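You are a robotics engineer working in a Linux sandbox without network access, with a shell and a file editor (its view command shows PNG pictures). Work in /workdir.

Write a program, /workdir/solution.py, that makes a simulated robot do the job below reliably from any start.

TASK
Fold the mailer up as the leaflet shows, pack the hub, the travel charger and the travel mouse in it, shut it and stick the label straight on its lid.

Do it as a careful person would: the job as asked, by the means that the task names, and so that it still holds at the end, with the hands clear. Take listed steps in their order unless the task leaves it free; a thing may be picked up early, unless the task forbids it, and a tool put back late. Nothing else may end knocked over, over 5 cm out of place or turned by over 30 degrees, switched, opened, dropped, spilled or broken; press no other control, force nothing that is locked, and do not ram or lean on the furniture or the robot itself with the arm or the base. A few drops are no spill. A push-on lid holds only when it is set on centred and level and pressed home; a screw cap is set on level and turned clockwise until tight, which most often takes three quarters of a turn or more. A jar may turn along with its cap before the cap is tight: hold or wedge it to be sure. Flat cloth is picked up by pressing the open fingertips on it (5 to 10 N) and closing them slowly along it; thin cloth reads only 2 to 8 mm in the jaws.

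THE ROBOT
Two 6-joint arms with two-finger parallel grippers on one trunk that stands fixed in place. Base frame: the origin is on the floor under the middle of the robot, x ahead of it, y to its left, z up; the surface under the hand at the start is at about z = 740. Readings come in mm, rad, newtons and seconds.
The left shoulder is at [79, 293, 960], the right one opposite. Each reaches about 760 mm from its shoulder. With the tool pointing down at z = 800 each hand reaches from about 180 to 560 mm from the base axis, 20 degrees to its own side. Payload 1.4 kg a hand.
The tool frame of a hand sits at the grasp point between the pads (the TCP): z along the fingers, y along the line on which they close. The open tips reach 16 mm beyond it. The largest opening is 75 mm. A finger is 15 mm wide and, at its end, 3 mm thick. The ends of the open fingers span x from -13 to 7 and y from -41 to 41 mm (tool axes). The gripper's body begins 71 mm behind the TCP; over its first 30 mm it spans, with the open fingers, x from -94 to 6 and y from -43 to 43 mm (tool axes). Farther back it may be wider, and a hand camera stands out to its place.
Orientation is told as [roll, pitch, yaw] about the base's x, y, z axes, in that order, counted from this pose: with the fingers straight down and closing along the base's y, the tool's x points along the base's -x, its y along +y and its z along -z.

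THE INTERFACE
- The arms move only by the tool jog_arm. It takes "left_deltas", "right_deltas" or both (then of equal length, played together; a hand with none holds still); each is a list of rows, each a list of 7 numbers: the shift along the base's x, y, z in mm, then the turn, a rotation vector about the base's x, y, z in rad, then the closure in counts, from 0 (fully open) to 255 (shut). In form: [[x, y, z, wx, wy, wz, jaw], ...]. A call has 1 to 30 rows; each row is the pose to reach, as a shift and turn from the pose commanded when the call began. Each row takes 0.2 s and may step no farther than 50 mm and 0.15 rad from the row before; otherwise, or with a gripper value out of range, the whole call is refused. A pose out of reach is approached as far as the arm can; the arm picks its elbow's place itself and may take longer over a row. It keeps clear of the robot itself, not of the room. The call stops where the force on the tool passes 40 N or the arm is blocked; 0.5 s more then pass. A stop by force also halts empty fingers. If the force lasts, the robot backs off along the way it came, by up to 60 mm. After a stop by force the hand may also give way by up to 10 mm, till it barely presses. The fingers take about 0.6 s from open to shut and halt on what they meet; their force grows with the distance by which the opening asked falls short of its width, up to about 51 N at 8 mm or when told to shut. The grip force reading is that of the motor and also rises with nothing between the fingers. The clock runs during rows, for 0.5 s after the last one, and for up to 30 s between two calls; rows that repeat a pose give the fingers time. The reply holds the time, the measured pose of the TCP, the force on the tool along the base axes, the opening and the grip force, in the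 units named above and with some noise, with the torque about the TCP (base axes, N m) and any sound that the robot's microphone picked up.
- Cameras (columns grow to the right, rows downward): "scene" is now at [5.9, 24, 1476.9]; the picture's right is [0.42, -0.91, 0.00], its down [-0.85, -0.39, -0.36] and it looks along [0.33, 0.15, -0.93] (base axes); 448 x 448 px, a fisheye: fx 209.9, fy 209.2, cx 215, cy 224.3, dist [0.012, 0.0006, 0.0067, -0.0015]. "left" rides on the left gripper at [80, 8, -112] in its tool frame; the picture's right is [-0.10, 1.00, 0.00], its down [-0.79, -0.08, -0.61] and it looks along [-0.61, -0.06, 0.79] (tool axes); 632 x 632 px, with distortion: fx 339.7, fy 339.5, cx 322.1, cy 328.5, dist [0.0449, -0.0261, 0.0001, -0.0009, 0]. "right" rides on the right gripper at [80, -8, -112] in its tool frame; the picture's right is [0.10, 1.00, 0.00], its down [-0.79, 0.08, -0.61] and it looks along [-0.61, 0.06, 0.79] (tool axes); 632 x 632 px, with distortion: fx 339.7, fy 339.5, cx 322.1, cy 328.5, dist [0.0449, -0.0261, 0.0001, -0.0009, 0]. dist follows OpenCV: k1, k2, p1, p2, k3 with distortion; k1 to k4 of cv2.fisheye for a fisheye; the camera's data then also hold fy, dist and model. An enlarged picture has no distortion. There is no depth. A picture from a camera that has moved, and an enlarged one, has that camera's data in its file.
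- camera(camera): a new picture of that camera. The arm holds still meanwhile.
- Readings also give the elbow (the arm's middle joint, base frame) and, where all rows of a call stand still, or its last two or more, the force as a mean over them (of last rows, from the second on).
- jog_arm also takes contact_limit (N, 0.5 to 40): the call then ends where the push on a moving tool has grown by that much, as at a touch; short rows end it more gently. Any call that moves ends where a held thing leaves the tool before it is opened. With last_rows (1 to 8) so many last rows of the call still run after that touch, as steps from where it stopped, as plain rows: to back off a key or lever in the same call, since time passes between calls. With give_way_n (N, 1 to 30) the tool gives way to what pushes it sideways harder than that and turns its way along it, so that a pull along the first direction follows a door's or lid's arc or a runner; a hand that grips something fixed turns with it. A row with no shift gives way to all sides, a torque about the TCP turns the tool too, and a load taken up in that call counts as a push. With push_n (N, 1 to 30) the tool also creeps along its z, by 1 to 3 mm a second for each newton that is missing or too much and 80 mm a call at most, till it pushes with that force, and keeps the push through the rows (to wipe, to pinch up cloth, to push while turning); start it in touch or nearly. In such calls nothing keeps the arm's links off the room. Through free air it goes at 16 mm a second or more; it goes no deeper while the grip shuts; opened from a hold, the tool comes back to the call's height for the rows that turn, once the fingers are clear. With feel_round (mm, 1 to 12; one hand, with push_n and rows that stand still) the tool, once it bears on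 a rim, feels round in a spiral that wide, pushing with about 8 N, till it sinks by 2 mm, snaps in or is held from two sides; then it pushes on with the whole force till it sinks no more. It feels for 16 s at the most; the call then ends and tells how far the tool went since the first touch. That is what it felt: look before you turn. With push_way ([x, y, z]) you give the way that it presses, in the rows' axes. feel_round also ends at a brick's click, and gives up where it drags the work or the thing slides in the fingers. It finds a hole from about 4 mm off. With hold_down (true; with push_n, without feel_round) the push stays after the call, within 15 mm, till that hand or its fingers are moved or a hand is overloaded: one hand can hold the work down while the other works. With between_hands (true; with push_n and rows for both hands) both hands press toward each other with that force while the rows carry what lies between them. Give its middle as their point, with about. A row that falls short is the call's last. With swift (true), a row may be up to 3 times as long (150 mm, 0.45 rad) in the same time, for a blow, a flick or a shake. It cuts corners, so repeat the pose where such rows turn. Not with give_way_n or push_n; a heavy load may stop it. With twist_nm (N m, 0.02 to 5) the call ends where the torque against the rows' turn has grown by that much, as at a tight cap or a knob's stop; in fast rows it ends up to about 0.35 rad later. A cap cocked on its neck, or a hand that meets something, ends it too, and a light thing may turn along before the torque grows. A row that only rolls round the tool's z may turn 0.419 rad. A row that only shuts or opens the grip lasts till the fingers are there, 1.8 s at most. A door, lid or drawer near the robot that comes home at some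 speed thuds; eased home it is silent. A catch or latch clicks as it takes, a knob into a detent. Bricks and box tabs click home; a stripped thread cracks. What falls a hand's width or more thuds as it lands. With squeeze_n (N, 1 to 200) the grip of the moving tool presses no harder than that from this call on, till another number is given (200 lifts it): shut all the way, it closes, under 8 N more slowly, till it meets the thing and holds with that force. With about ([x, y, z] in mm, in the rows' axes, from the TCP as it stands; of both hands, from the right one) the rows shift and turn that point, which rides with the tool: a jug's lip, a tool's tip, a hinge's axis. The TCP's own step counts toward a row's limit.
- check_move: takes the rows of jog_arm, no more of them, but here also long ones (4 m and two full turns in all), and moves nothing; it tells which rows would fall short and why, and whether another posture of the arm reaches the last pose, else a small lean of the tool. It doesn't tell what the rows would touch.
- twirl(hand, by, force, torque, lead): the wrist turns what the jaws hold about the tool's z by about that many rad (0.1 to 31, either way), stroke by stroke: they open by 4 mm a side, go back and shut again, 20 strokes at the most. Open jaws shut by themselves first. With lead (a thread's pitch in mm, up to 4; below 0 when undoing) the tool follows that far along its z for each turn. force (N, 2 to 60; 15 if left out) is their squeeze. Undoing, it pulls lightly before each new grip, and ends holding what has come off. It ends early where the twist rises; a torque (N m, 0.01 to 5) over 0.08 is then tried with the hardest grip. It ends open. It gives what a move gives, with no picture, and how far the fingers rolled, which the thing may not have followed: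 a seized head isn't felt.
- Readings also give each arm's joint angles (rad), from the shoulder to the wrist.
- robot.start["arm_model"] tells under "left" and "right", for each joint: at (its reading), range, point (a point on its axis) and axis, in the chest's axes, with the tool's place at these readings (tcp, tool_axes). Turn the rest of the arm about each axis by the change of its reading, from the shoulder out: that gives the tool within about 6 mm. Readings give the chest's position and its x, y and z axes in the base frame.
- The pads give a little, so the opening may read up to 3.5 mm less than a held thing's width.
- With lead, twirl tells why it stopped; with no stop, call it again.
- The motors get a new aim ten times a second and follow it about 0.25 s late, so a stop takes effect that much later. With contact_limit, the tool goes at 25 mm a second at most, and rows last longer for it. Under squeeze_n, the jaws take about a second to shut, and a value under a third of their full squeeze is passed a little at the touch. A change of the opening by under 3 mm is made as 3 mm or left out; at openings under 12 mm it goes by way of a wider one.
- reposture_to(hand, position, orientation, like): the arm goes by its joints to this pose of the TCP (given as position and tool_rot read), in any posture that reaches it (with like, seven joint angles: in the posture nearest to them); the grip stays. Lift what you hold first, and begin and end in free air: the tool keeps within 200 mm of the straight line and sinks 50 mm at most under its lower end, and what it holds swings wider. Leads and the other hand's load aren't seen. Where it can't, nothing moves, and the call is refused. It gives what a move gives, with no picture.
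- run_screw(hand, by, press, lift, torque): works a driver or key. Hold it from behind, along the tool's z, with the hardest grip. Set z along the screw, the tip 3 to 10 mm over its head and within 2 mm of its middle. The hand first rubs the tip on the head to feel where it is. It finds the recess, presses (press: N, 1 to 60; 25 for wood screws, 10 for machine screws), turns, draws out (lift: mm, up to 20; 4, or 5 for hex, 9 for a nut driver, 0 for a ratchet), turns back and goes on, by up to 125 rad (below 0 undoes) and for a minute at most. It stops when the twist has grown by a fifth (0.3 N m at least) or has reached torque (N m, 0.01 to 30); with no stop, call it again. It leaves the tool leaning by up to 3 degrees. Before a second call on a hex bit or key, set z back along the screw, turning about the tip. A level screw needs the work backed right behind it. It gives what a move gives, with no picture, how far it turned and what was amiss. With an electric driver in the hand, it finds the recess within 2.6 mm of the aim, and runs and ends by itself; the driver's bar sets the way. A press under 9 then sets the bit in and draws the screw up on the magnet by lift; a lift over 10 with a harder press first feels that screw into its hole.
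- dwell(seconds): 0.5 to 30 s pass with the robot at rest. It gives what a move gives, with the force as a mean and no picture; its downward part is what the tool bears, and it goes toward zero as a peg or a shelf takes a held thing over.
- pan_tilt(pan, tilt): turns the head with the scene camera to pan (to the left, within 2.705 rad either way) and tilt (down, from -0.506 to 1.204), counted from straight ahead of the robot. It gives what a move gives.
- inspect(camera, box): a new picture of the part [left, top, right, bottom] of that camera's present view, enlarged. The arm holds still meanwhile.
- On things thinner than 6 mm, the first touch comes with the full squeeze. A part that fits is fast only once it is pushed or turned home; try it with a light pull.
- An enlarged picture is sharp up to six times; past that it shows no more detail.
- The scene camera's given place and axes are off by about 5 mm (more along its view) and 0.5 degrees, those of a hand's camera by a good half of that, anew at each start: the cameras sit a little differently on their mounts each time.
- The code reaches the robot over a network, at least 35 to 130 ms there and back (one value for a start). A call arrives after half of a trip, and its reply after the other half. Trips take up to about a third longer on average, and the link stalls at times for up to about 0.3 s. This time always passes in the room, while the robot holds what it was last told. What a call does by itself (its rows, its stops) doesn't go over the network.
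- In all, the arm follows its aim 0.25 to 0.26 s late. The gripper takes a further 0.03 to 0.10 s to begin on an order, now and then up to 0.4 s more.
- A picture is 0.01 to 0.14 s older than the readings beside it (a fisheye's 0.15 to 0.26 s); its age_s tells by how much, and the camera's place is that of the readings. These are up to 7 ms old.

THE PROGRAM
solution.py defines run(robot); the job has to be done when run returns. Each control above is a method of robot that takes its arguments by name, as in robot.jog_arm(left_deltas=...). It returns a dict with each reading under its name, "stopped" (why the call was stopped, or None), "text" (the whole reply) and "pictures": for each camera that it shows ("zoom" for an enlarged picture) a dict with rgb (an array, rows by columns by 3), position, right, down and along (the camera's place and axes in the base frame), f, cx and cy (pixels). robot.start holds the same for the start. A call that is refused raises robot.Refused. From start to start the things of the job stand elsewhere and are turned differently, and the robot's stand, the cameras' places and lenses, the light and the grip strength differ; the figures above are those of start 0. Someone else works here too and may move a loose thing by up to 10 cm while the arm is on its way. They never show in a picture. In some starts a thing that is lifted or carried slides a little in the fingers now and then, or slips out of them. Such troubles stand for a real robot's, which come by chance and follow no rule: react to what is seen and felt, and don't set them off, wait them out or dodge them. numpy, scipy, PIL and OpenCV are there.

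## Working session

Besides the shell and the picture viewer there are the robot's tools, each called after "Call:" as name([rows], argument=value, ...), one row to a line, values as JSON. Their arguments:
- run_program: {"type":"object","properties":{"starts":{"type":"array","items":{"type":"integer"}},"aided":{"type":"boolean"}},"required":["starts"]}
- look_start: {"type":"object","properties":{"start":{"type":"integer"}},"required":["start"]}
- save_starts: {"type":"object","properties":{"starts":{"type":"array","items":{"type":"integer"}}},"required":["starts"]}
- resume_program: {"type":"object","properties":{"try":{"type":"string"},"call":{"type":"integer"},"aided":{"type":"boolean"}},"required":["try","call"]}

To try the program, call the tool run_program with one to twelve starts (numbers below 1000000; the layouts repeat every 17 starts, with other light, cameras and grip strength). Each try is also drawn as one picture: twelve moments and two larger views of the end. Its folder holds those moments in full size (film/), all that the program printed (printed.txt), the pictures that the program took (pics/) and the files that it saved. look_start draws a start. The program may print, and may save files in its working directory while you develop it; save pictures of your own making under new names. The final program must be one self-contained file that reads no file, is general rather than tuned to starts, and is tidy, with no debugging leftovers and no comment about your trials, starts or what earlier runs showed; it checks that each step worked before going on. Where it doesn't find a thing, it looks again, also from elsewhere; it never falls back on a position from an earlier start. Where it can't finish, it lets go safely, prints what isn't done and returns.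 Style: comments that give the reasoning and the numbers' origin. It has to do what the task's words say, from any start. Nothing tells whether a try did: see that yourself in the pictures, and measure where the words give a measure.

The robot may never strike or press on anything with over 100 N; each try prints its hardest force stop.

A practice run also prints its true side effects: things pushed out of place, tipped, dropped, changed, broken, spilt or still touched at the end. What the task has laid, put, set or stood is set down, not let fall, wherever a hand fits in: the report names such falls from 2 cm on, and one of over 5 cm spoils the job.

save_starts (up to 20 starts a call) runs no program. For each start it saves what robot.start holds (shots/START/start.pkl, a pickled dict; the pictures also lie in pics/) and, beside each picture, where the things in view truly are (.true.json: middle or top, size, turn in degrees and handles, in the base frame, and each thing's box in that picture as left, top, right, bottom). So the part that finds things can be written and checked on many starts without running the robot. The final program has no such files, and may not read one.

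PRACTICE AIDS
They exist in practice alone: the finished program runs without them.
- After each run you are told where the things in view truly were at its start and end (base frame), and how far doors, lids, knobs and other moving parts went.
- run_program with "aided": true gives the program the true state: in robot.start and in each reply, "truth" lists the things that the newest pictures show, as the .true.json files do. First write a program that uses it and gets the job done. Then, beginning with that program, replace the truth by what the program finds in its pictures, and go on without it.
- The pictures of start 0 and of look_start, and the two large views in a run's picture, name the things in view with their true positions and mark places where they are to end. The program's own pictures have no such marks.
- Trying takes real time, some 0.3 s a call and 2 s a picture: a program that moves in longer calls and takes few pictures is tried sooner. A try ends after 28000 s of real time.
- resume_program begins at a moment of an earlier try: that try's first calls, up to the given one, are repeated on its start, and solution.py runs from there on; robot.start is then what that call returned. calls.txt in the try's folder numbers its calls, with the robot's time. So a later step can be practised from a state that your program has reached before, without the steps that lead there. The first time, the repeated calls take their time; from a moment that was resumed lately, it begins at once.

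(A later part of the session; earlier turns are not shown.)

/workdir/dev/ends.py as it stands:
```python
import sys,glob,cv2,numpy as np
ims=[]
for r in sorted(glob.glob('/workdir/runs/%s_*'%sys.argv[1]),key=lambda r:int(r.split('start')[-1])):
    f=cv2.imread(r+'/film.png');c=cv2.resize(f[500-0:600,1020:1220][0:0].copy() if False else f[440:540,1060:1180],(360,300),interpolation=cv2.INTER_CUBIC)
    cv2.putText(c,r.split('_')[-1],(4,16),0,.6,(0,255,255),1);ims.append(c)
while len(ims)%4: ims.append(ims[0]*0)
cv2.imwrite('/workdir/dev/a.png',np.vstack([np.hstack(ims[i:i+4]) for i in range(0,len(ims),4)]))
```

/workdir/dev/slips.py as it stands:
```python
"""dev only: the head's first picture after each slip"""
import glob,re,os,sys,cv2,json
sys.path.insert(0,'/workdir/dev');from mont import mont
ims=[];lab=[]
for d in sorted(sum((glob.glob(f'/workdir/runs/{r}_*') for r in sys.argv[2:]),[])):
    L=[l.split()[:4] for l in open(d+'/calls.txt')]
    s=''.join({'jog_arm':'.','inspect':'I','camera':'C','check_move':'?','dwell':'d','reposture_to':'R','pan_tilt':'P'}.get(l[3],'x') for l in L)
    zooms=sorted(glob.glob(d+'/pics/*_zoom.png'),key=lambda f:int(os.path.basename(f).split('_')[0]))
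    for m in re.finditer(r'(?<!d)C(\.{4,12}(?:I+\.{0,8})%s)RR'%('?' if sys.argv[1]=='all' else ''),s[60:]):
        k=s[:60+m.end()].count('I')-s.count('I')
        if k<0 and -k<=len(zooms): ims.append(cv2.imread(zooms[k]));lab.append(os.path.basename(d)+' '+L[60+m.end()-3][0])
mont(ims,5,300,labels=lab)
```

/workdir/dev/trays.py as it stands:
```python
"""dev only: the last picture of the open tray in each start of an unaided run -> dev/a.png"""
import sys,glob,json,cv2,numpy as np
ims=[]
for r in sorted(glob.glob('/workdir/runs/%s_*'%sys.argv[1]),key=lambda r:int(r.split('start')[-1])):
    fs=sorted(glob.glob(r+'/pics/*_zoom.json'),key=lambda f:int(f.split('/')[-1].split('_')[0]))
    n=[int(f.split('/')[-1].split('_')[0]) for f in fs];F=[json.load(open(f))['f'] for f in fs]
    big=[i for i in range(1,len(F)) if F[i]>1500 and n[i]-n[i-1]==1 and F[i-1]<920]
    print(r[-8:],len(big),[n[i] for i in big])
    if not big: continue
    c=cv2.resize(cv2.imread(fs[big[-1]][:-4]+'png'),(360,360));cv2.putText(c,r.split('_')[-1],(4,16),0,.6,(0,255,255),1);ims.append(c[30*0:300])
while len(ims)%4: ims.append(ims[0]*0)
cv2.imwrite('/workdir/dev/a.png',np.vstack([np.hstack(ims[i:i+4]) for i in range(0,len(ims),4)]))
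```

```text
truly, at the start (base frame, mm): mailer middle [370.0, -189.0, 741.0], turned -98.0 degrees; hub middle [529.0, 223.0, 748.0], turned -122.0 degrees; mailer inside top [373.0, -190.0, 743.0], turned -98.0 degrees; travel charger middle [465.0, -383.0, 751.0], turned 99.0 degrees; travel mouse middle [532.0, 74.0, 752.0], turned -38.0 degrees; orange clip caddy middle [290.0, 250.0, 759.0], turned -84.0 degrees; mailer front wall middle [286.0, -177.0, 741.0], turned to 0.0 degrees (shut 90.0, open 0.0); mailer right front ear middle [269.0, -301.0, 741.0], turned to -0.0 degrees (shut 90.0, open 0.0); mailer right outer wall middle [351.0, -320.0, 741.0], turned to -0.0 degrees (shut 90.0, open 0.0); mailer right wall top middle [347.0, -351.0, 741.0], turned to 0.0 degrees (shut 90.0, open 0.0); mailer right inner wall middle [343.0, -382.0, 741.0], turned to 0.0 degrees (shut 90.0, open 0.0); mailer right back ear middle [435.0, -324.0, 741.0], turned to 0.0 degrees (shut 90.0, open 0.0); mailer back wall middle [454.0, -201.0, 741.0], turned to -0.0 degrees (shut 90.0, open 0.0); mailer left front ear middle [304.0, -54.0, 741.0], turned to -0.0 degrees (shut 90.0, open 0.0); mailer left outer wall middle [388.0, -58.0, 741.0], turned to -0.0 degrees (shut 90.0, open 0.0); mailer right lid wing middle [522.0, -324.0, 741.0], turned to 0.0 degrees (shut 90.0, open 0.0)
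truly, at the end (base frame, mm): mailer middle [363.0, -29.0, 741.0], turned -89.0 degrees; travel charger middle [351.0, -74.0, 754.0], turned 90.0 degrees; label middle [363.0, -51.0, 801.0], turned -89.0 degrees; orange clip caddy middle [290.0, 250.0, 759.0], turned -84.0 degrees; mailer right wall top middle [364.0, -130.0, 799.0], turned to 80.1 degrees (shut 90.0, open 0.0); mailer right front ear middle [332.0, -130.0, 769.0], turned to 89.5 degrees (shut 90.0, open 0.0); mailer right outer wall middle [364.0, -133.0, 770.0], turned to 89.6 degrees (shut 90.0, open 0.0); mailer right lid wing middle [363.0, -122.0, 778.0], turned to 89.2 degrees (shut 90.0, open 0.0); mailer right inner wall middle [364.0, -126.0, 772.0], turned to 99.1 degrees (shut 90.0, open 0.0); grooved post middle [545.0, 700.0, 876.0], turned -90.0 degrees; mailer left wall top middle [361.0, 71.0, 799.0], turned to 80.0 degrees (shut 90.0, open 0.0); mailer left front ear middle [329.0, 70.0, 769.0], turned to 89.5 degrees (shut 90.0, open 0.0)
truly, parts that move: mailer front wall turns from 90 (shut) to 0 (open) degrees: 0 at the start, -1 to 151.4 on the way, 89.1 at the end; mailer right front ear turns from 90 (shut) to 0 (open) degrees: -0 at the start, -18.3 to 152.2 on the way, 89.5 at the end; mailer right outer wall turns from 90 (shut) to 0 (open) degrees: -0 at the start, -0.1 to 90.5 on the way, 89.6 at the end; mailer right wall top turns from 90 (shut) to 0 (open) degrees: 0 at the start, -0.1 to 98.5 on the way, 80.1 at the end; mailer right inner wall turns from 90 (shut) to 0 (open) degrees: 0 at the start, 0 to 108.8 on the way, 99.1 at the end; mailer right back ear turns from 90 (shut) to 0 (open) degrees: 0 at the start, -5 to 147.6 on the way, 89.5 at the end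; mailer back wall turns from 90 (shut) to 0 (open) degrees: -0 at the start, -1.2 to 91.3 on the way, 91.3 at the end; mailer left front ear turns from 90 (shut) to 0 (open) degrees: -0 at the start, -39.3 to 153.4 on the way, 89.5 at the end
The mailer is folded, packed, shut and labelled.

start 253: the program ran to its end; ended at 1112 s after 687 calls; force stops 0; side effects: none; picture: runs/150_start253/film.png
truly, at the start (base frame, mm): mailer middle [440.0, -98.0, 741.0], turned 162.0 degrees; hub middle [528.0, 287.0, 748.0], turned 153.0 degrees; mailer inside top [439.0, -102.0, 743.0], turned 162.0 degrees; travel charger middle [486.0, -411.0, 751.0], turned 11.0 degrees; travel mouse middle [326.0, 215.0, 752.0], turned -22.0 degrees; label middle [600.0, -354.0, 815.0], turned -86.0 degrees; mailer right back ear middle [296.0, -140.0, 741.0], turned to 0.0 degrees (shut 90.0, open 0.0); mailer right lid wing middle [281.0, -225.0, 741.0], turned to 0.0 degrees (shut 90.0, open 0.0); mailer right outer wall middle [315.0, -58.0, 741.0], turned to -0.0 degrees (shut 90.0, open 0.0); mailer right front ear middle [347.0, 20.0, 741.0], turned to -0.0 degrees (shut 90.0, open 0.0); mailer right wall top middle [284.0, -48.0, 741.0], turned to 0.0 degrees (shut 90.0, open 0.0); mailer right inner wall middle [255.0, -38.0, 741.0], turned to 0.0 degrees (shut 90.0, open 0.0); mailer back wall middle [414.0, -180.0, 741.0], turned to -0.0 degrees (shut 90.0, open 0.0); mailer lid middle [388.0, -259.0, 741.0], turned to -0.0 degrees (shut 90.0, open 0.0); mailer tuck flap middle [364.0, -335.0, 741.0], turned to -0.0 degrees (shut 90.0, open 0.0); mailer front wall middle [466.0, -18.0, 741.0], turned to 0.0 degrees (shut 90.0, open 0.0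)
truly, at the end (base frame, mm): mailer middle [369.0, -8.0, 741.0], turned -79.0 degrees; label middle [373.0, -28.0, 801.0], turned -79.0 degrees; orange clip caddy middle [290.0, 350.0, 759.0], turned -84.0 degrees; mailer right wall top middle [388.0, -107.0, 799.0], turned to 80.4 degrees (shut 90.0, open 0.0); mailer right front ear middle [357.0, -113.0, 769.0], turned to 89.5 degrees (shut 90.0, open 0.0); mailer left wall top middle [350.0, 90.0, 799.0], turned to 80.6 degrees (shut 90.0, open 0.0); mailer right outer wall middle [389.0, -110.0, 770.0], turned to 89.6 degrees (shut 90.0, open 0.0); mailer left outer wall middle [349.0, 93.0, 770.0], turned to 89.6 degrees (shut 90.0, open 0.0); mailer right lid wing middle [386.0, -98.0, 778.0], turned to 90.6 degrees (shut 90.0, open 0.0); mailer right inner wall middle [388.0, -103.0, 772.0], turned to 98.8 degrees (shut 90.0, open 0.0); mailer left front ear middle [319.0, 84.0, 769.0], turned to 89.5 degrees (shut 90.0, open 0.0); mailer left inner wall middle [351.0, 86.0, 772.0], turned to 98.6 degrees (shut 90.0, open 0.0); mailer left lid wing middle [351.0, 82.0, 778.0], turned to 90.6 degrees (shut 90.0, open 0.0); mailer left back ear middle [380.0, 96.0, 768.0], turned to 89.5 degrees (shut 90.0, open 0.0)
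truly, parts that move: mailer right back ear turns from 90 (shut) to 0 (open) degrees: 0 at the start, -1.1 to 148.5 on the way, 89.5 at the end; mailer right lid wing turns from 90 (shut) to 0 (open) degrees: 0 at the start, -4 to 155.3 on the way, 90.6 at the end; mailer right outer wall turns from 90 (shut) to 0 (open) degrees: -0 at the start, -0.1 to 90.5 on the way, 89.6 at the end; mailer right front ear turns from 90 (shut) to 0 (open) degrees: -0 at the start, -42.1 to 144.9 on the way, 89.5 at the end; mailer right wall top turns from 90 (shut) to 0 (open) degrees: 0 at the start, -0.2 to 99.1 on the way, 80.4 at the end; mailer right inner wall turns from 90 (shut) to 0 (open) degrees: 0 at the start, 0 to 106.5 on the way, 98.8 at the end; mailer back wall turns from 90 (shut) to 0 (open) degrees: -0 at the start, -0.6 to 91.4 on the way, 91.3 at the end; mailer lid turns from 90 (shut) to 0 (open) degrees: -0 at the start, -23 to 88.3 on the way, 87.9 at the end
The mailer is folded, packed, shut and labelled.

start 254: the program ran to its end; ended at 911 s after 538 calls; force stops 0; side effects: none; picture: runs/150_start254/film.png
truly, at the start (base frame, mm): mailer middle [478.0, -76.0, 741.0], turned -122.0 degrees; hub middle [546.0, 299.0, 748.0], turned -76.0 degrees; mailer inside top [482.0, -78.0, 743.0], turned -122.0 degrees; travel charger middle [448.0, -389.0, 751.0], turned 128.0 degrees; travel mouse middle [392.0, 235.0, 752.0], turned 4.0 degrees; label middle [644.0, -365.0, 815.0], turned -122.0 degrees; mailer right inner wall middle [375.0, -242.0, 741.0], turned to 0.0 degrees (shut 90.0, open 0.0); mailer right wall top middle [392.0, -215.0, 741.0], turned to 0.0 degrees (shut 90.0, open 0.0); mailer right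 outer wall middle [408.0, -188.0, 741.0], turned to -0.0 degrees (shut 90.0, open 0.0); mailer right back ear middle [483.0, -226.0, 741.0], turned to 0.0 degrees (shut 90.0, open 0.0); mailer right front ear middle [341.0, -138.0, 741.0], turned to -0.0 degrees (shut 90.0, open 0.0); mailer right lid wing middle [562.0, -261.0, 741.0], turned to 0.0 degrees (shut 90.0, open 0.0); mailer front wall middle [406.0, -31.0, 741.0], turned to 0.0 degrees (shut 90.0, open 0.0); mailer back wall middle [551.0, -121.0, 741.0], turned to -0.0 degrees (shut 90.0, open 0.0); mailer left front ear middle [473.0, 74.0, 741.0], turned to -0.0 degrees (shut 90.0, open 0.0); mailer lid middle [621.0, -165.0, 741.0], turned to -0.0 degrees (shut 90.0, open 0.0)
truly, at the end (base frame, mm): mailer middle [352.0, -14.0, 741.0], turned -87.0 degrees; travel charger middle [341.0, -58.0, 754.0], turned 91.0 degrees; label middle [348.0, -38.0, 801.0], turned -88.0 degrees; orange clip caddy middle [390.0, 350.0, 759.0], turned -84.0 degrees; mailer right wall top middle [356.0, -114.0, 799.0], turned to 80.5 degrees (shut 90.0, open 0.0); mailer right front ear middle [324.0, -115.0, 769.0], turned to 89.5 degrees (shut 90.0, open 0.0); mailer right outer wall middle [356.0, -117.0, 770.0], turned to 89.6 degrees (shut 90.0, open 0.0); mailer right lid wing middle [355.0, -106.0, 778.0], turned to 88.9 degrees (shut 90.0, open 0.0); mailer right inner wall middle [356.0, -110.0, 772.0], turned to 98.7 degrees (shut 90.0, open 0.0); mailer left wall top middle [347.0, 86.0, 799.0], turned to 81.8 degrees (shut 90.0, open 0.0); mailer left front ear middle [315.0, 85.0, 769.0], turned to 89.5 degrees (shut 90.0, open 0.0); mailer left outer wall middle [347.0, 90.0, 770.0], turned to 89.6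 degrees (shut 90.0, open 0.0); mailer left inner wall middle [347.0, 83.0, 771.0], turned to 97.4 degrees (shut 90.0, open 0.0); mailer left lid wing middle [347.0, 77.0, 778.0], turned to 94.1 degrees (shut 90.0, open 0.0); mailer left back ear middle [378.0, 88.0, 768.0], turned to 89.5 degrees (shut 90.0, open 0.0)
truly, parts that move: mailer right inner wall turns from 90 (shut) to 0 (open) degrees: 0 at the start, 0 to 111 on the way, 98.7 at the end; mailer right wall top turns from 90 (shut) to 0 (open) degrees: 0 at the start, -0.2 to 99 on the way, 80.5 at the end; mailer right outer wall turns from 90 (shut) to 0 (open) degrees: -0 at the start, -0 to 90.4 on the way, 89.6 at the end; mailer right back ear turns from 90 (shut) to 0 (open) degrees: 0 at the start, -1.1 to 146.8 on the way, 89.5 at the end; mailer right front ear turns from 90 (shut) to 0 (open) degrees: -0 at the start, -24 to 148.2 on the way, 89.5 at the end; mailer right lid wing turns from 90 (shut) to 0 (open) degrees: 0 at the start, -1.9 to 149.7 on the way, 88.9 at the end; mailer front wall turns from 90 (shut) to 0 (open) degrees: 0 at the start, -1.6 to 146.7 on the way, 89.1 at the end; mailer back wall turns from 90 (shut) to 0 (open) degrees: -0 at the start, -1.8 to 91.4 on the way, 91.3 at the end
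The mailer is folded, packed, shut and labelled.

start 255: the program ran to its end; ended at 973 s after 572 calls; force stops 0; side effects: none; picture: runs/150_start255/film.png
truly, at the start (base frame, mm): mailer middle [472.0, 66.0, 741.0], turned 54.0 degrees; hub middle [414.0, 405.0, 748.0], turned -14.0 degrees; mailer inside top [469.0, 69.0, 743.0], turned 54.0 degrees; travel charger middle [306.0, -187.0, 751.0], turned -113.0 degrees; travel mouse middle [601.0, 321.0, 752.0], turned -124.0 degrees; label middle [531.0, -356.0, 815.0], turned -105.0 degrees; mailer right lid wing middle [402.0, 257.0, 741.0], turned to 0.0 degrees (shut 90.0, open 0.0); mailer lid middle [336.0, 165.0, 741.0], turned to -0.0 degrees (shut 90.0, open 0.0); mailer tuck flap middle [272.0, 212.0, 741.0], turned to -0.0 degrees (shut 90.0, open 0.0); mailer right back ear middle [478.0, 217.0, 741.0], turned to 0.0 degrees (shut 90.0, open 0.0); orange clip caddy middle [290.0, 400.0, 759.0], turned -84.0 degrees; mailer back wall middle [404.0, 116.0, 741.0], turned to -0.0 degrees (shut 90.0, open 0.0); mailer left inner wall middle [358.0, -91.0, 741.0], turned to 0.0 degrees (shut 90.0, open 0.0); mailer left back ear middle [331.0, 15.0, 741.0], turned to 0.0 degrees (shut 90.0, open 0.0); mailer left wall top middle [376.0, -66.0, 741.0], turned to 0.0 degrees (shut 90.0, open 0.0); mailer left outer wall middle [395.0, -40.0, 741.0], turned to -0.0 degrees (shut 90.0, open 0.0)
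truly, at the end (base frame, mm): mailer middle [359.0, -5.0, 741.0], turned -89.0 degrees; travel charger middle [347.0, -48.0, 754.0], turned -91.0 degrees; label middle [361.0, -27.0, 801.0], turned -89.0 degrees; orange clip caddy middle [290.0, 400.0, 759.0], turned -84.0 degrees; mailer right wall top middle [361.0, -105.0, 799.0], turned to 80.9 degrees (shut 90.0, open 0.0); label feeder middle [567.0, -366.0, 777.0], turned -105.0 degrees; mailer right front ear middle [329.0, -106.0, 769.0], turned to 89.5 degrees (shut 90.0, open 0.0); mailer right outer wall middle [361.0, -109.0, 770.0], turned to 89.6 degrees (shut 90.0, open 0.0); mailer right lid wing middle [360.0, -97.0, 778.0], turned to 90.0 degrees (shut 90.0, open 0.0); mailer right inner wall middle [361.0, -102.0, 772.0], turned to 98.3 degrees (shut 90.0, open 0.0); mailer left wall top middle [358.0, 95.0, 799.0], turned to 80.5 degrees (shut 90.0, open 0.0); mailer left front ear middle [326.0, 95.0, 769.0], turned to 89.5 degrees (shut 90.0, open 0.0); mailer left outer wall middle [358.0, 98.0, 770.0], turned to 89.6 degrees (shut 90.0, open 0.0); mailer left inner wall middle [358.0, 91.0, 772.0], turned to 98.6 degrees (shut 90.0, open 0.0); mailer left lid wing middle [357.0, 86.0, 778.0], turned to 92.4 degrees (shut 90.0, open 0.0); mailer left back ear middle [389.0, 95.0, 768.0], turned to 89.5 degrees (shut 90.0, open 0.0)
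truly, parts that move: mailer right lid wing turns from 90 (shut) to 0 (open) degrees: 0 at the start, -6.1 to 153.6 on the way, 90 at the end; mailer lid turns from 90 (shut) to 0 (open) degrees: -0 at the start, -26 to 88.2 on the way, 87.9 at the end; mailer tuck flap turns from 90 (shut) to 0 (open) degrees: -0 at the start, -0.2 to 114.2 on the way, 91.7 at the end; mailer right back ear turns from 90 (shut) to 0 (open) degrees: 0 at the start, -1.1 to 149.1 on the way, 89.5 at the end; mailer back wall turns from 90 (shut) to 0 (open) degrees: -0 at the start, -2.2 to 91.4 on the way, 91.3 at the end; mailer left inner wall turns from 90 (shut) to 0 (open) degrees: 0 at the start, 0 to 108.5 on the way, 98.6 at the end; mailer left back ear turns from 90 (shut) to 0 (open) degrees: 0 at the start, -5.5 to 147.6 on the way, 89.5 at the end; mailer left wall top turns from 90 (shut) to 0 (open) degrees: 0 at the start, -0.2 to 99.1 on the way, 80.5 at the end
The mailer is folded, packed, shut and labelled.

start 256: the program ran to its end; ended at 1025 s after 610 calls; force stops 0; side effects: none; picture: runs/150_start256/film.png
truly, at the start (base frame, mm): mailer middle [419.0, 37.0, 741.0], turned -91.0 degrees; hub middle [558.0, 265.0, 748.0], turned -106.0 degrees; mailer inside top [423.0, 37.0, 743.0], turned -91.0 degrees; travel charger middle [346.0, -248.0, 751.0], turned -26.0 degrees; travel mouse middle [473.0, 427.0, 752.0], turned -119.0 degrees; label middle [657.0, -173.0, 815.0], turned -52.0 degrees; mailer left front ear middle [337.0, 163.0, 741.0], turned to -0.0 degrees (shut 90.0, open 0.0); mailer right front ear middle [333.0, -86.0, 741.0], turned to -0.0 degrees (shut 90.0, open 0.0); mailer left outer wall middle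 [421.0, 169.0, 741.0], turned to -0.0 degrees (shut 90.0, open 0.0); mailer left wall top middle [421.0, 201.0, 741.0], turned to 0.0 degrees (shut 90.0, open 0.0); mailer left inner wall middle [421.0, 232.0, 741.0], turned to 0.0 degrees (shut 90.0, open 0.0); mailer front wall middle [334.0, 39.0, 741.0], turned to 0.0 degrees (shut 90.0, open 0.0); mailer right outer wall middle [417.0, -95.0, 741.0], turned to -0.0 degrees (shut 90.0, open 0.0); mailer right wall top middle [416.0, -127.0, 741.0], turned to 0.0 degrees (shut 90.0, open 0.0); mailer right inner wall middle [416.0, -158.0, 741.0], turned to 0.0 degrees (shut 90.0, open 0.0); mailer left back ear middle [504.0, 161.0, 741.0], turned to 0.0 degrees (shut 90.0, open 0.0)
truly, at the end (base frame, mm): mailer middle [364.0, -4.0, 741.0], turned -89.0 degrees; label middle [364.0, -25.0, 801.0], turned -89.0 degrees; orange clip caddy middle [340.0, 450.0, 759.0], turned -84.0 degrees; mailer left wall top middle [362.0, 97.0, 799.0], turned to 80.0 degrees (shut 90.0, open 0.0); mailer right wall top middle [366.0, -104.0, 799.0], turned to 81.1 degrees (shut 90.0, open 0.0); mailer left front ear middle [330.0, 96.0, 769.0], turned to 89.5 degrees (shut 90.0, open 0.0); mailer right front ear middle [334.0, -104.0, 769.0], turned to 89.5 degrees (shut 90.0, open 0.0); mailer left outer wall middle [362.0, 100.0, 770.0], turned to 89.6 degrees (shut 90.0, open 0.0); mailer right outer wall middle [366.0, -107.0, 770.0], turned to 89.6 degrees (shut 90.0, open 0.0); mailer left inner wall middle [363.0, 93.0, 772.0], turned to 99.1 degrees (shut 90.0, open 0.0); mailer left lid wing middle [362.0, 87.0, 778.0], turned to 92.7 degrees (shut 90.0, open 0.0); mailer right lid wing middle [365.0, -95.0,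 778.0], turned to 91.9 degrees (shut 90.0, open 0.0); mailer right inner wall middle [366.0, -100.0, 772.0], turned to 98.0 degrees (shut 90.0, open 0.0); mailer left back ear middle [393.0, 97.0, 768.0], turned to 89.5 degrees (shut 90.0, open 0.0)
truly, parts that move: mailer left front ear turns from 90 (shut) to 0 (open) degrees: -0 at the start, -33.9 to 155.2 on the way, 89.5 at the end; mailer right front ear turns from 90 (shut) to 0 (open) degrees: -0 at the start, -15.4 to 151.4 on the way, 89.5 at the end; mailer left outer wall turns from 90 (shut) to 0 (open) degrees: -0 at the start, -0 to 90.5 on the way, 89.6 at the end; mailer left wall top turns from 90 (shut) to 0 (open) degrees: 0 at the start, -0.2 to 99.4 on the way, 80 at the end; mailer left inner wall turns from 90 (shut) to 0 (open) degrees: 0 at the start, 0 to 108.4 on the way, 99.1 at the end; mailer front wall turns from 90 (shut) to 0 (open) degrees: 0 at the start, 0 to 150 on the way, 89.1 at the end; mailer right outer wall turns from 90 (shut) to 0 (open) degrees: -0 at the start, -0 to 90.5 on the way, 89.6 at the end; mailer right wall top turns from 90 (shut) to 0 (open) degrees: 0 at the start, -0.2 to 98.9 on the way, 81.1 at the end
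The mailer is folded, packed, shut and labelled.

start 257: the program ran to its end; ended at 1052 s after 663 calls; force stops 0; side effects: none; picture: runs/150_start257/film.png
truly, at the start (base frame, mm): mailer middle [435.0, 22.0, 741.0], turned 164.0 degrees; hub middle [351.0, 223.0, 748.0], turned -82.0 degrees; mailer inside top [434.0, 18.0, 743.0], turned 164.0 degrees; travel charger middle [322.0, -296.0, 751.0], turned -152.0 degrees; travel mouse middle [535.0, 248.0, 752.0], turned -135.0 degrees; label middle [488.0, -443.0, 815.0], turned -71.0 degrees; mailer right outer wall middle [308.0, 57.0, 741.0], turned to -0.0 degrees (shut 90.0, open 0.0); mailer right front ear middle [337.0, 136.0, 741.0], turned to -0.0 degrees (shut 90.0, open 0.0); mailer right wall top middle [277.0, 66.0, 741.0], turned to 0.0 degrees (shut 90.0, open 0.0); mailer right inner wall middle [247.0, 74.0, 741.0], turned to 0.0 degrees (shut 90.0, open 0.0); mailer right back ear middle [292.0, -25.0, 741.0], turned to 0.0 degrees (shut 90.0, open 0.0); mailer front wall middle [458.0, 103.0, 741.0], turned to 0.0 degrees (shut 90.0, open 0.0); mailer right lid wing middle [280.0, -111.0, 741.0], turned to 0.0 degrees (shut 90.0, open 0.0); mailer back wall middle [412.0, -60.0, 741.0], turned to -0.0 degrees (shut 90.0, open 0.0); mailer tuck flap middle [367.0, -217.0, 741.0], turned to -0.0 degrees (shut 90.0, open 0.0); mailer lid middle [389.0, -141.0, 741.0], turned to -0.0 degrees (shut 90.0, open 0.0)
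truly, at the end (base frame, mm): mailer middle [401.0, -4.0, 741.0], turned -62.0 degrees; label middle [414.0, -22.0, 801.0], turned -63.0 degrees; orange clip caddy middle [290.0, 350.0, 759.0], turned -84.0 degrees; label feeder middle [517.0, -427.0, 777.0], turned -76.0 degrees; mailer left wall top middle [354.0, 85.0, 799.0], turned to 80.6 degrees (shut 90.0, open 0.0); mailer right front ear middle [419.0, -107.0, 769.0], turned to 89.5 degrees (shut 90.0, open 0.0); mailer left outer wall middle [353.0, 88.0, 770.0], turned to 89.6 degrees (shut 90.0, open 0.0); mailer left back ear middle [382.0, 99.0, 768.0], turned to 89.5 degrees (shut 90.0, open 0.0); mailer left inner wall middle [356.0, 82.0, 772.0], turned to 98.6 degrees (shut 90.0, open 0.0); mailer left lid wing middle [358.0, 76.0, 778.0], turned to 93.1 degrees (shut 90.0, open 0.0); mailer right wall top middle [447.0, -92.0, 799.0], turned to 80.5 degrees (shut 90.0, open 0.0); mailer left front ear middle [326.0, 70.0, 769.0], turned to 89.5 degrees (shut 90.0, open 0.0)
truly, parts that move: mailer right outer wall turns from 90 (shut) to 0 (open) degrees: -0 at the start, -0 to 90.5 on the way, 89.6 at the end; mailer right front ear turns from 90 (shut) to 0 (open) degrees: -0 at the start, -30.4 to 147.8 on the way, 89.5 at the end; mailer right wall top turns from 90 (shut) to 0 (open) degrees: 0 at the start, -0.1 to 99 on the way, 80.5 at the end; mailer right inner wall turns from 90 (shut) to 0 (open) degrees: 0 at the start, 0 to 113.1 on the way, 98.7 at the end; mailer right back ear turns from 90 (shut) to 0 (open) degrees: 0 at the start, -1 to 147.5 on the way, 89.5 at the end; mailer front wall turns from 90 (shut) to 0 (open) degrees: 0 at the start, -0.8 to 149.1 on the way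, 89.1 at the end; mailer right lid wing turns from 90 (shut) to 0 (open) degrees: 0 at the start, -2.4 to 152.6 on the way, 90.3 at the end; mailer back wall turns from 90 (shut) to 0 (open) degrees: -0 at the start, -0.4 to 91.4 on the way, 91.3 at the end
The mailer is folded, packed, shut and labelled.
```

```bash
cd /workdir && python dev/ends.py 150 && cp dev/a.png dev/ends150.png && python dev/trays.py 150 >/dev/null && cp dev/a.png dev/trays150.png && python dev/slips.py all 150; python - <<'E'
import glob,os,re
for d in sorted(glob.glob('runs/149_*')+glob.glob('runs/150_*')):
    L=[l.split()[:4] for l in open(d+'/calls.txt')]
    s=''.join({'jog_arm':'.','inspect':'I','camera':'C','check_move':'?','dwell':'d','reposture_to':'R','pan_tilt':'P'}.get(l[3],'x') for l in L)[60:]
    slips=len(re.findall(r'(?<!d)C\.{4,12}(?:I+\.{0,8})?RR',s))
    empty=[m.start()+61 for m in re.finditer(r'(?<!d)C\.{11,12}I',s)]
    away=[m.start()+61 for m in re.finditer(r'(?<!d)C\.{6}(?:III\.|I\.I{8})',s)]
    print(os.path.basename(d),'slips',slips,'empty grips',empty,'not there',away)
E
cmp solution.py old/solution_ctx22b.py && echo "final file is the tested one"
```

```text
149_start235 slips 2 empty grips [450] not there []
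149_start236 slips 0 empty grips [] not there []
149_start237 slips 1 empty grips [] not there []
149_start238 slips 0 empty grips [] not there []
149_start239 slips 0 empty grips [417] not there []
149_start240 slips 0 empty grips [483] not there []
149_start241 slips 0 empty grips [] not there []
149_start242 slips 1 empty grips [] not there []
149_start243 slips 0 empty grips [] not there []
149_start244 slips 0 empty grips [133] not there []
149_start245 slips 0 empty grips [347] not there []
149_start246 slips 0 empty grips [] not there [495]
150_start222 slips 0 empty grips [] not there []
150_start247 slips 1 empty grips [] not there []
150_start248 slips 0 empty grips [] not there []
150_start249 slips 1 empty grips [] not there [366]
150_start250 slips 0 empty grips [] not there []
150_start251 slips 0 empty grips [] not there []
150_start252 slips 0 empty grips [] not there []
150_start253 slips 0 empty grips [] not there []
150_start254 slips 0 empty grips [] not there []
150_start255 slips 0 empty grips [] not there []
150_start256 slips 0 empty grips [378] not there []
150_start257 slips 1 empty grips [] not there []
final file is the tested one
```

View /workdir/dev/ends150.png

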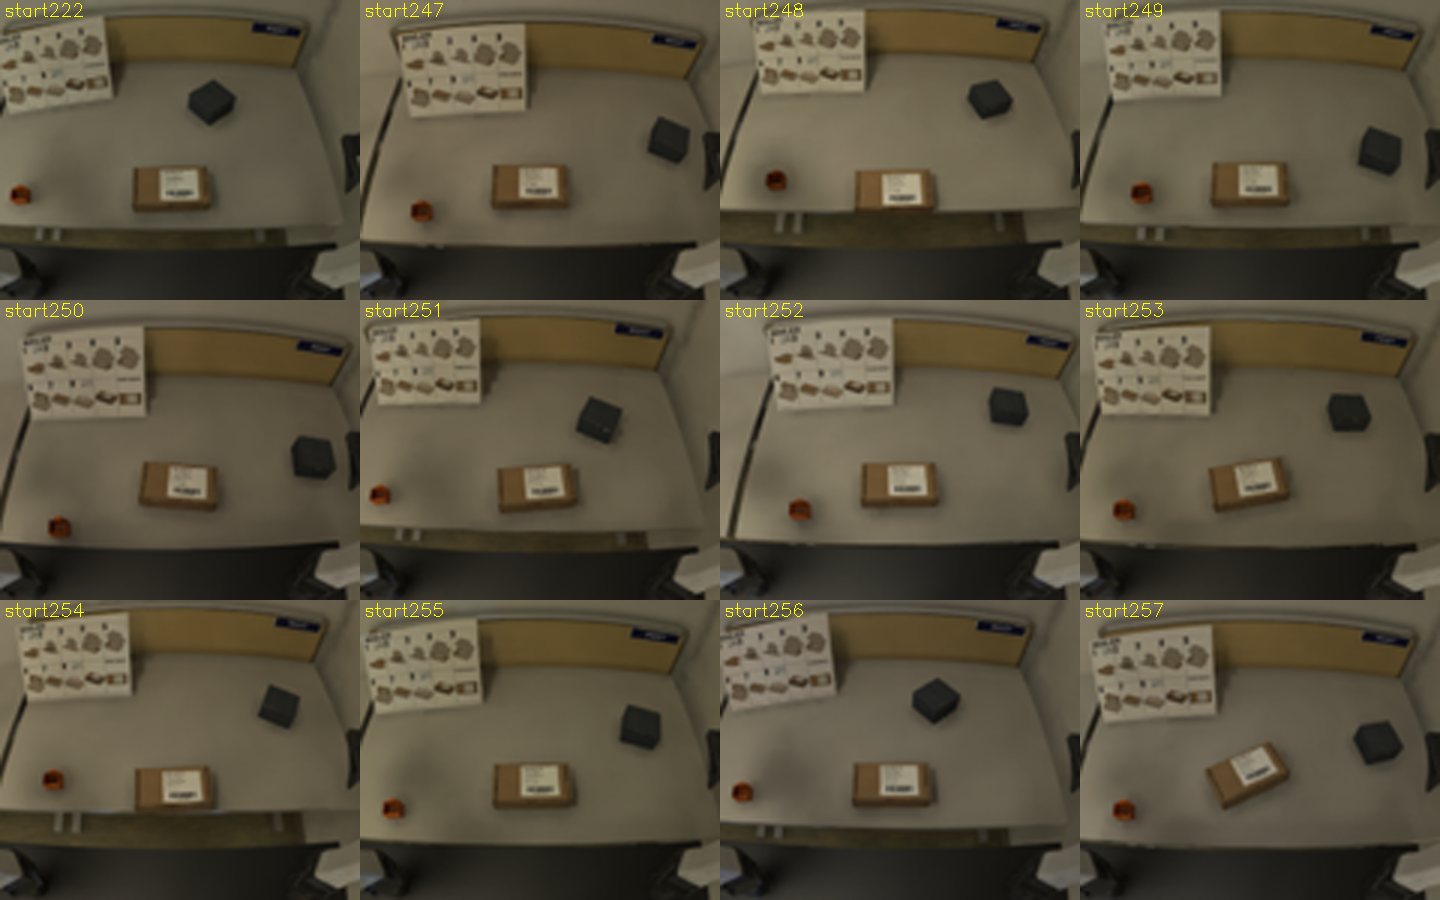

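View /workdir/dev/trays150.png

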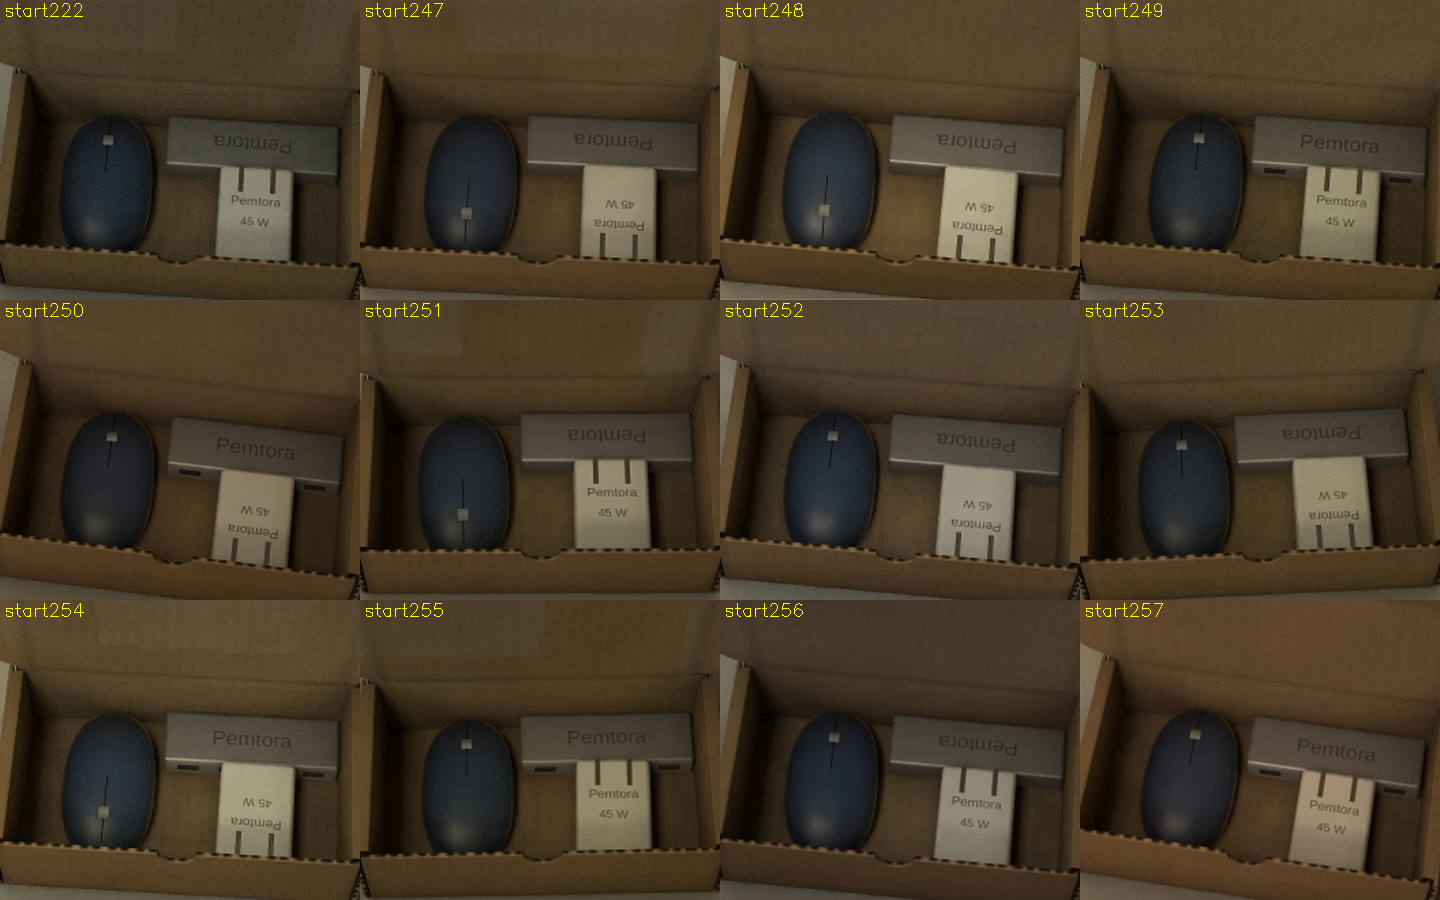

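View /workdir/dev/a.png

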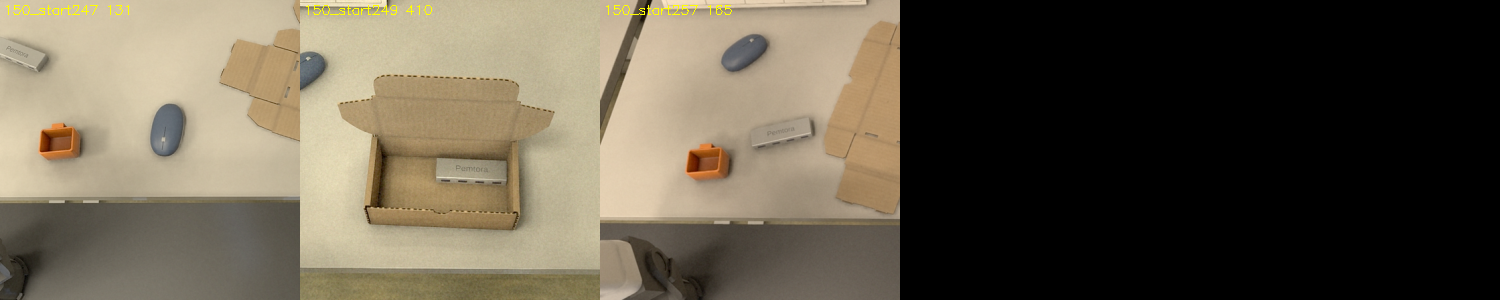

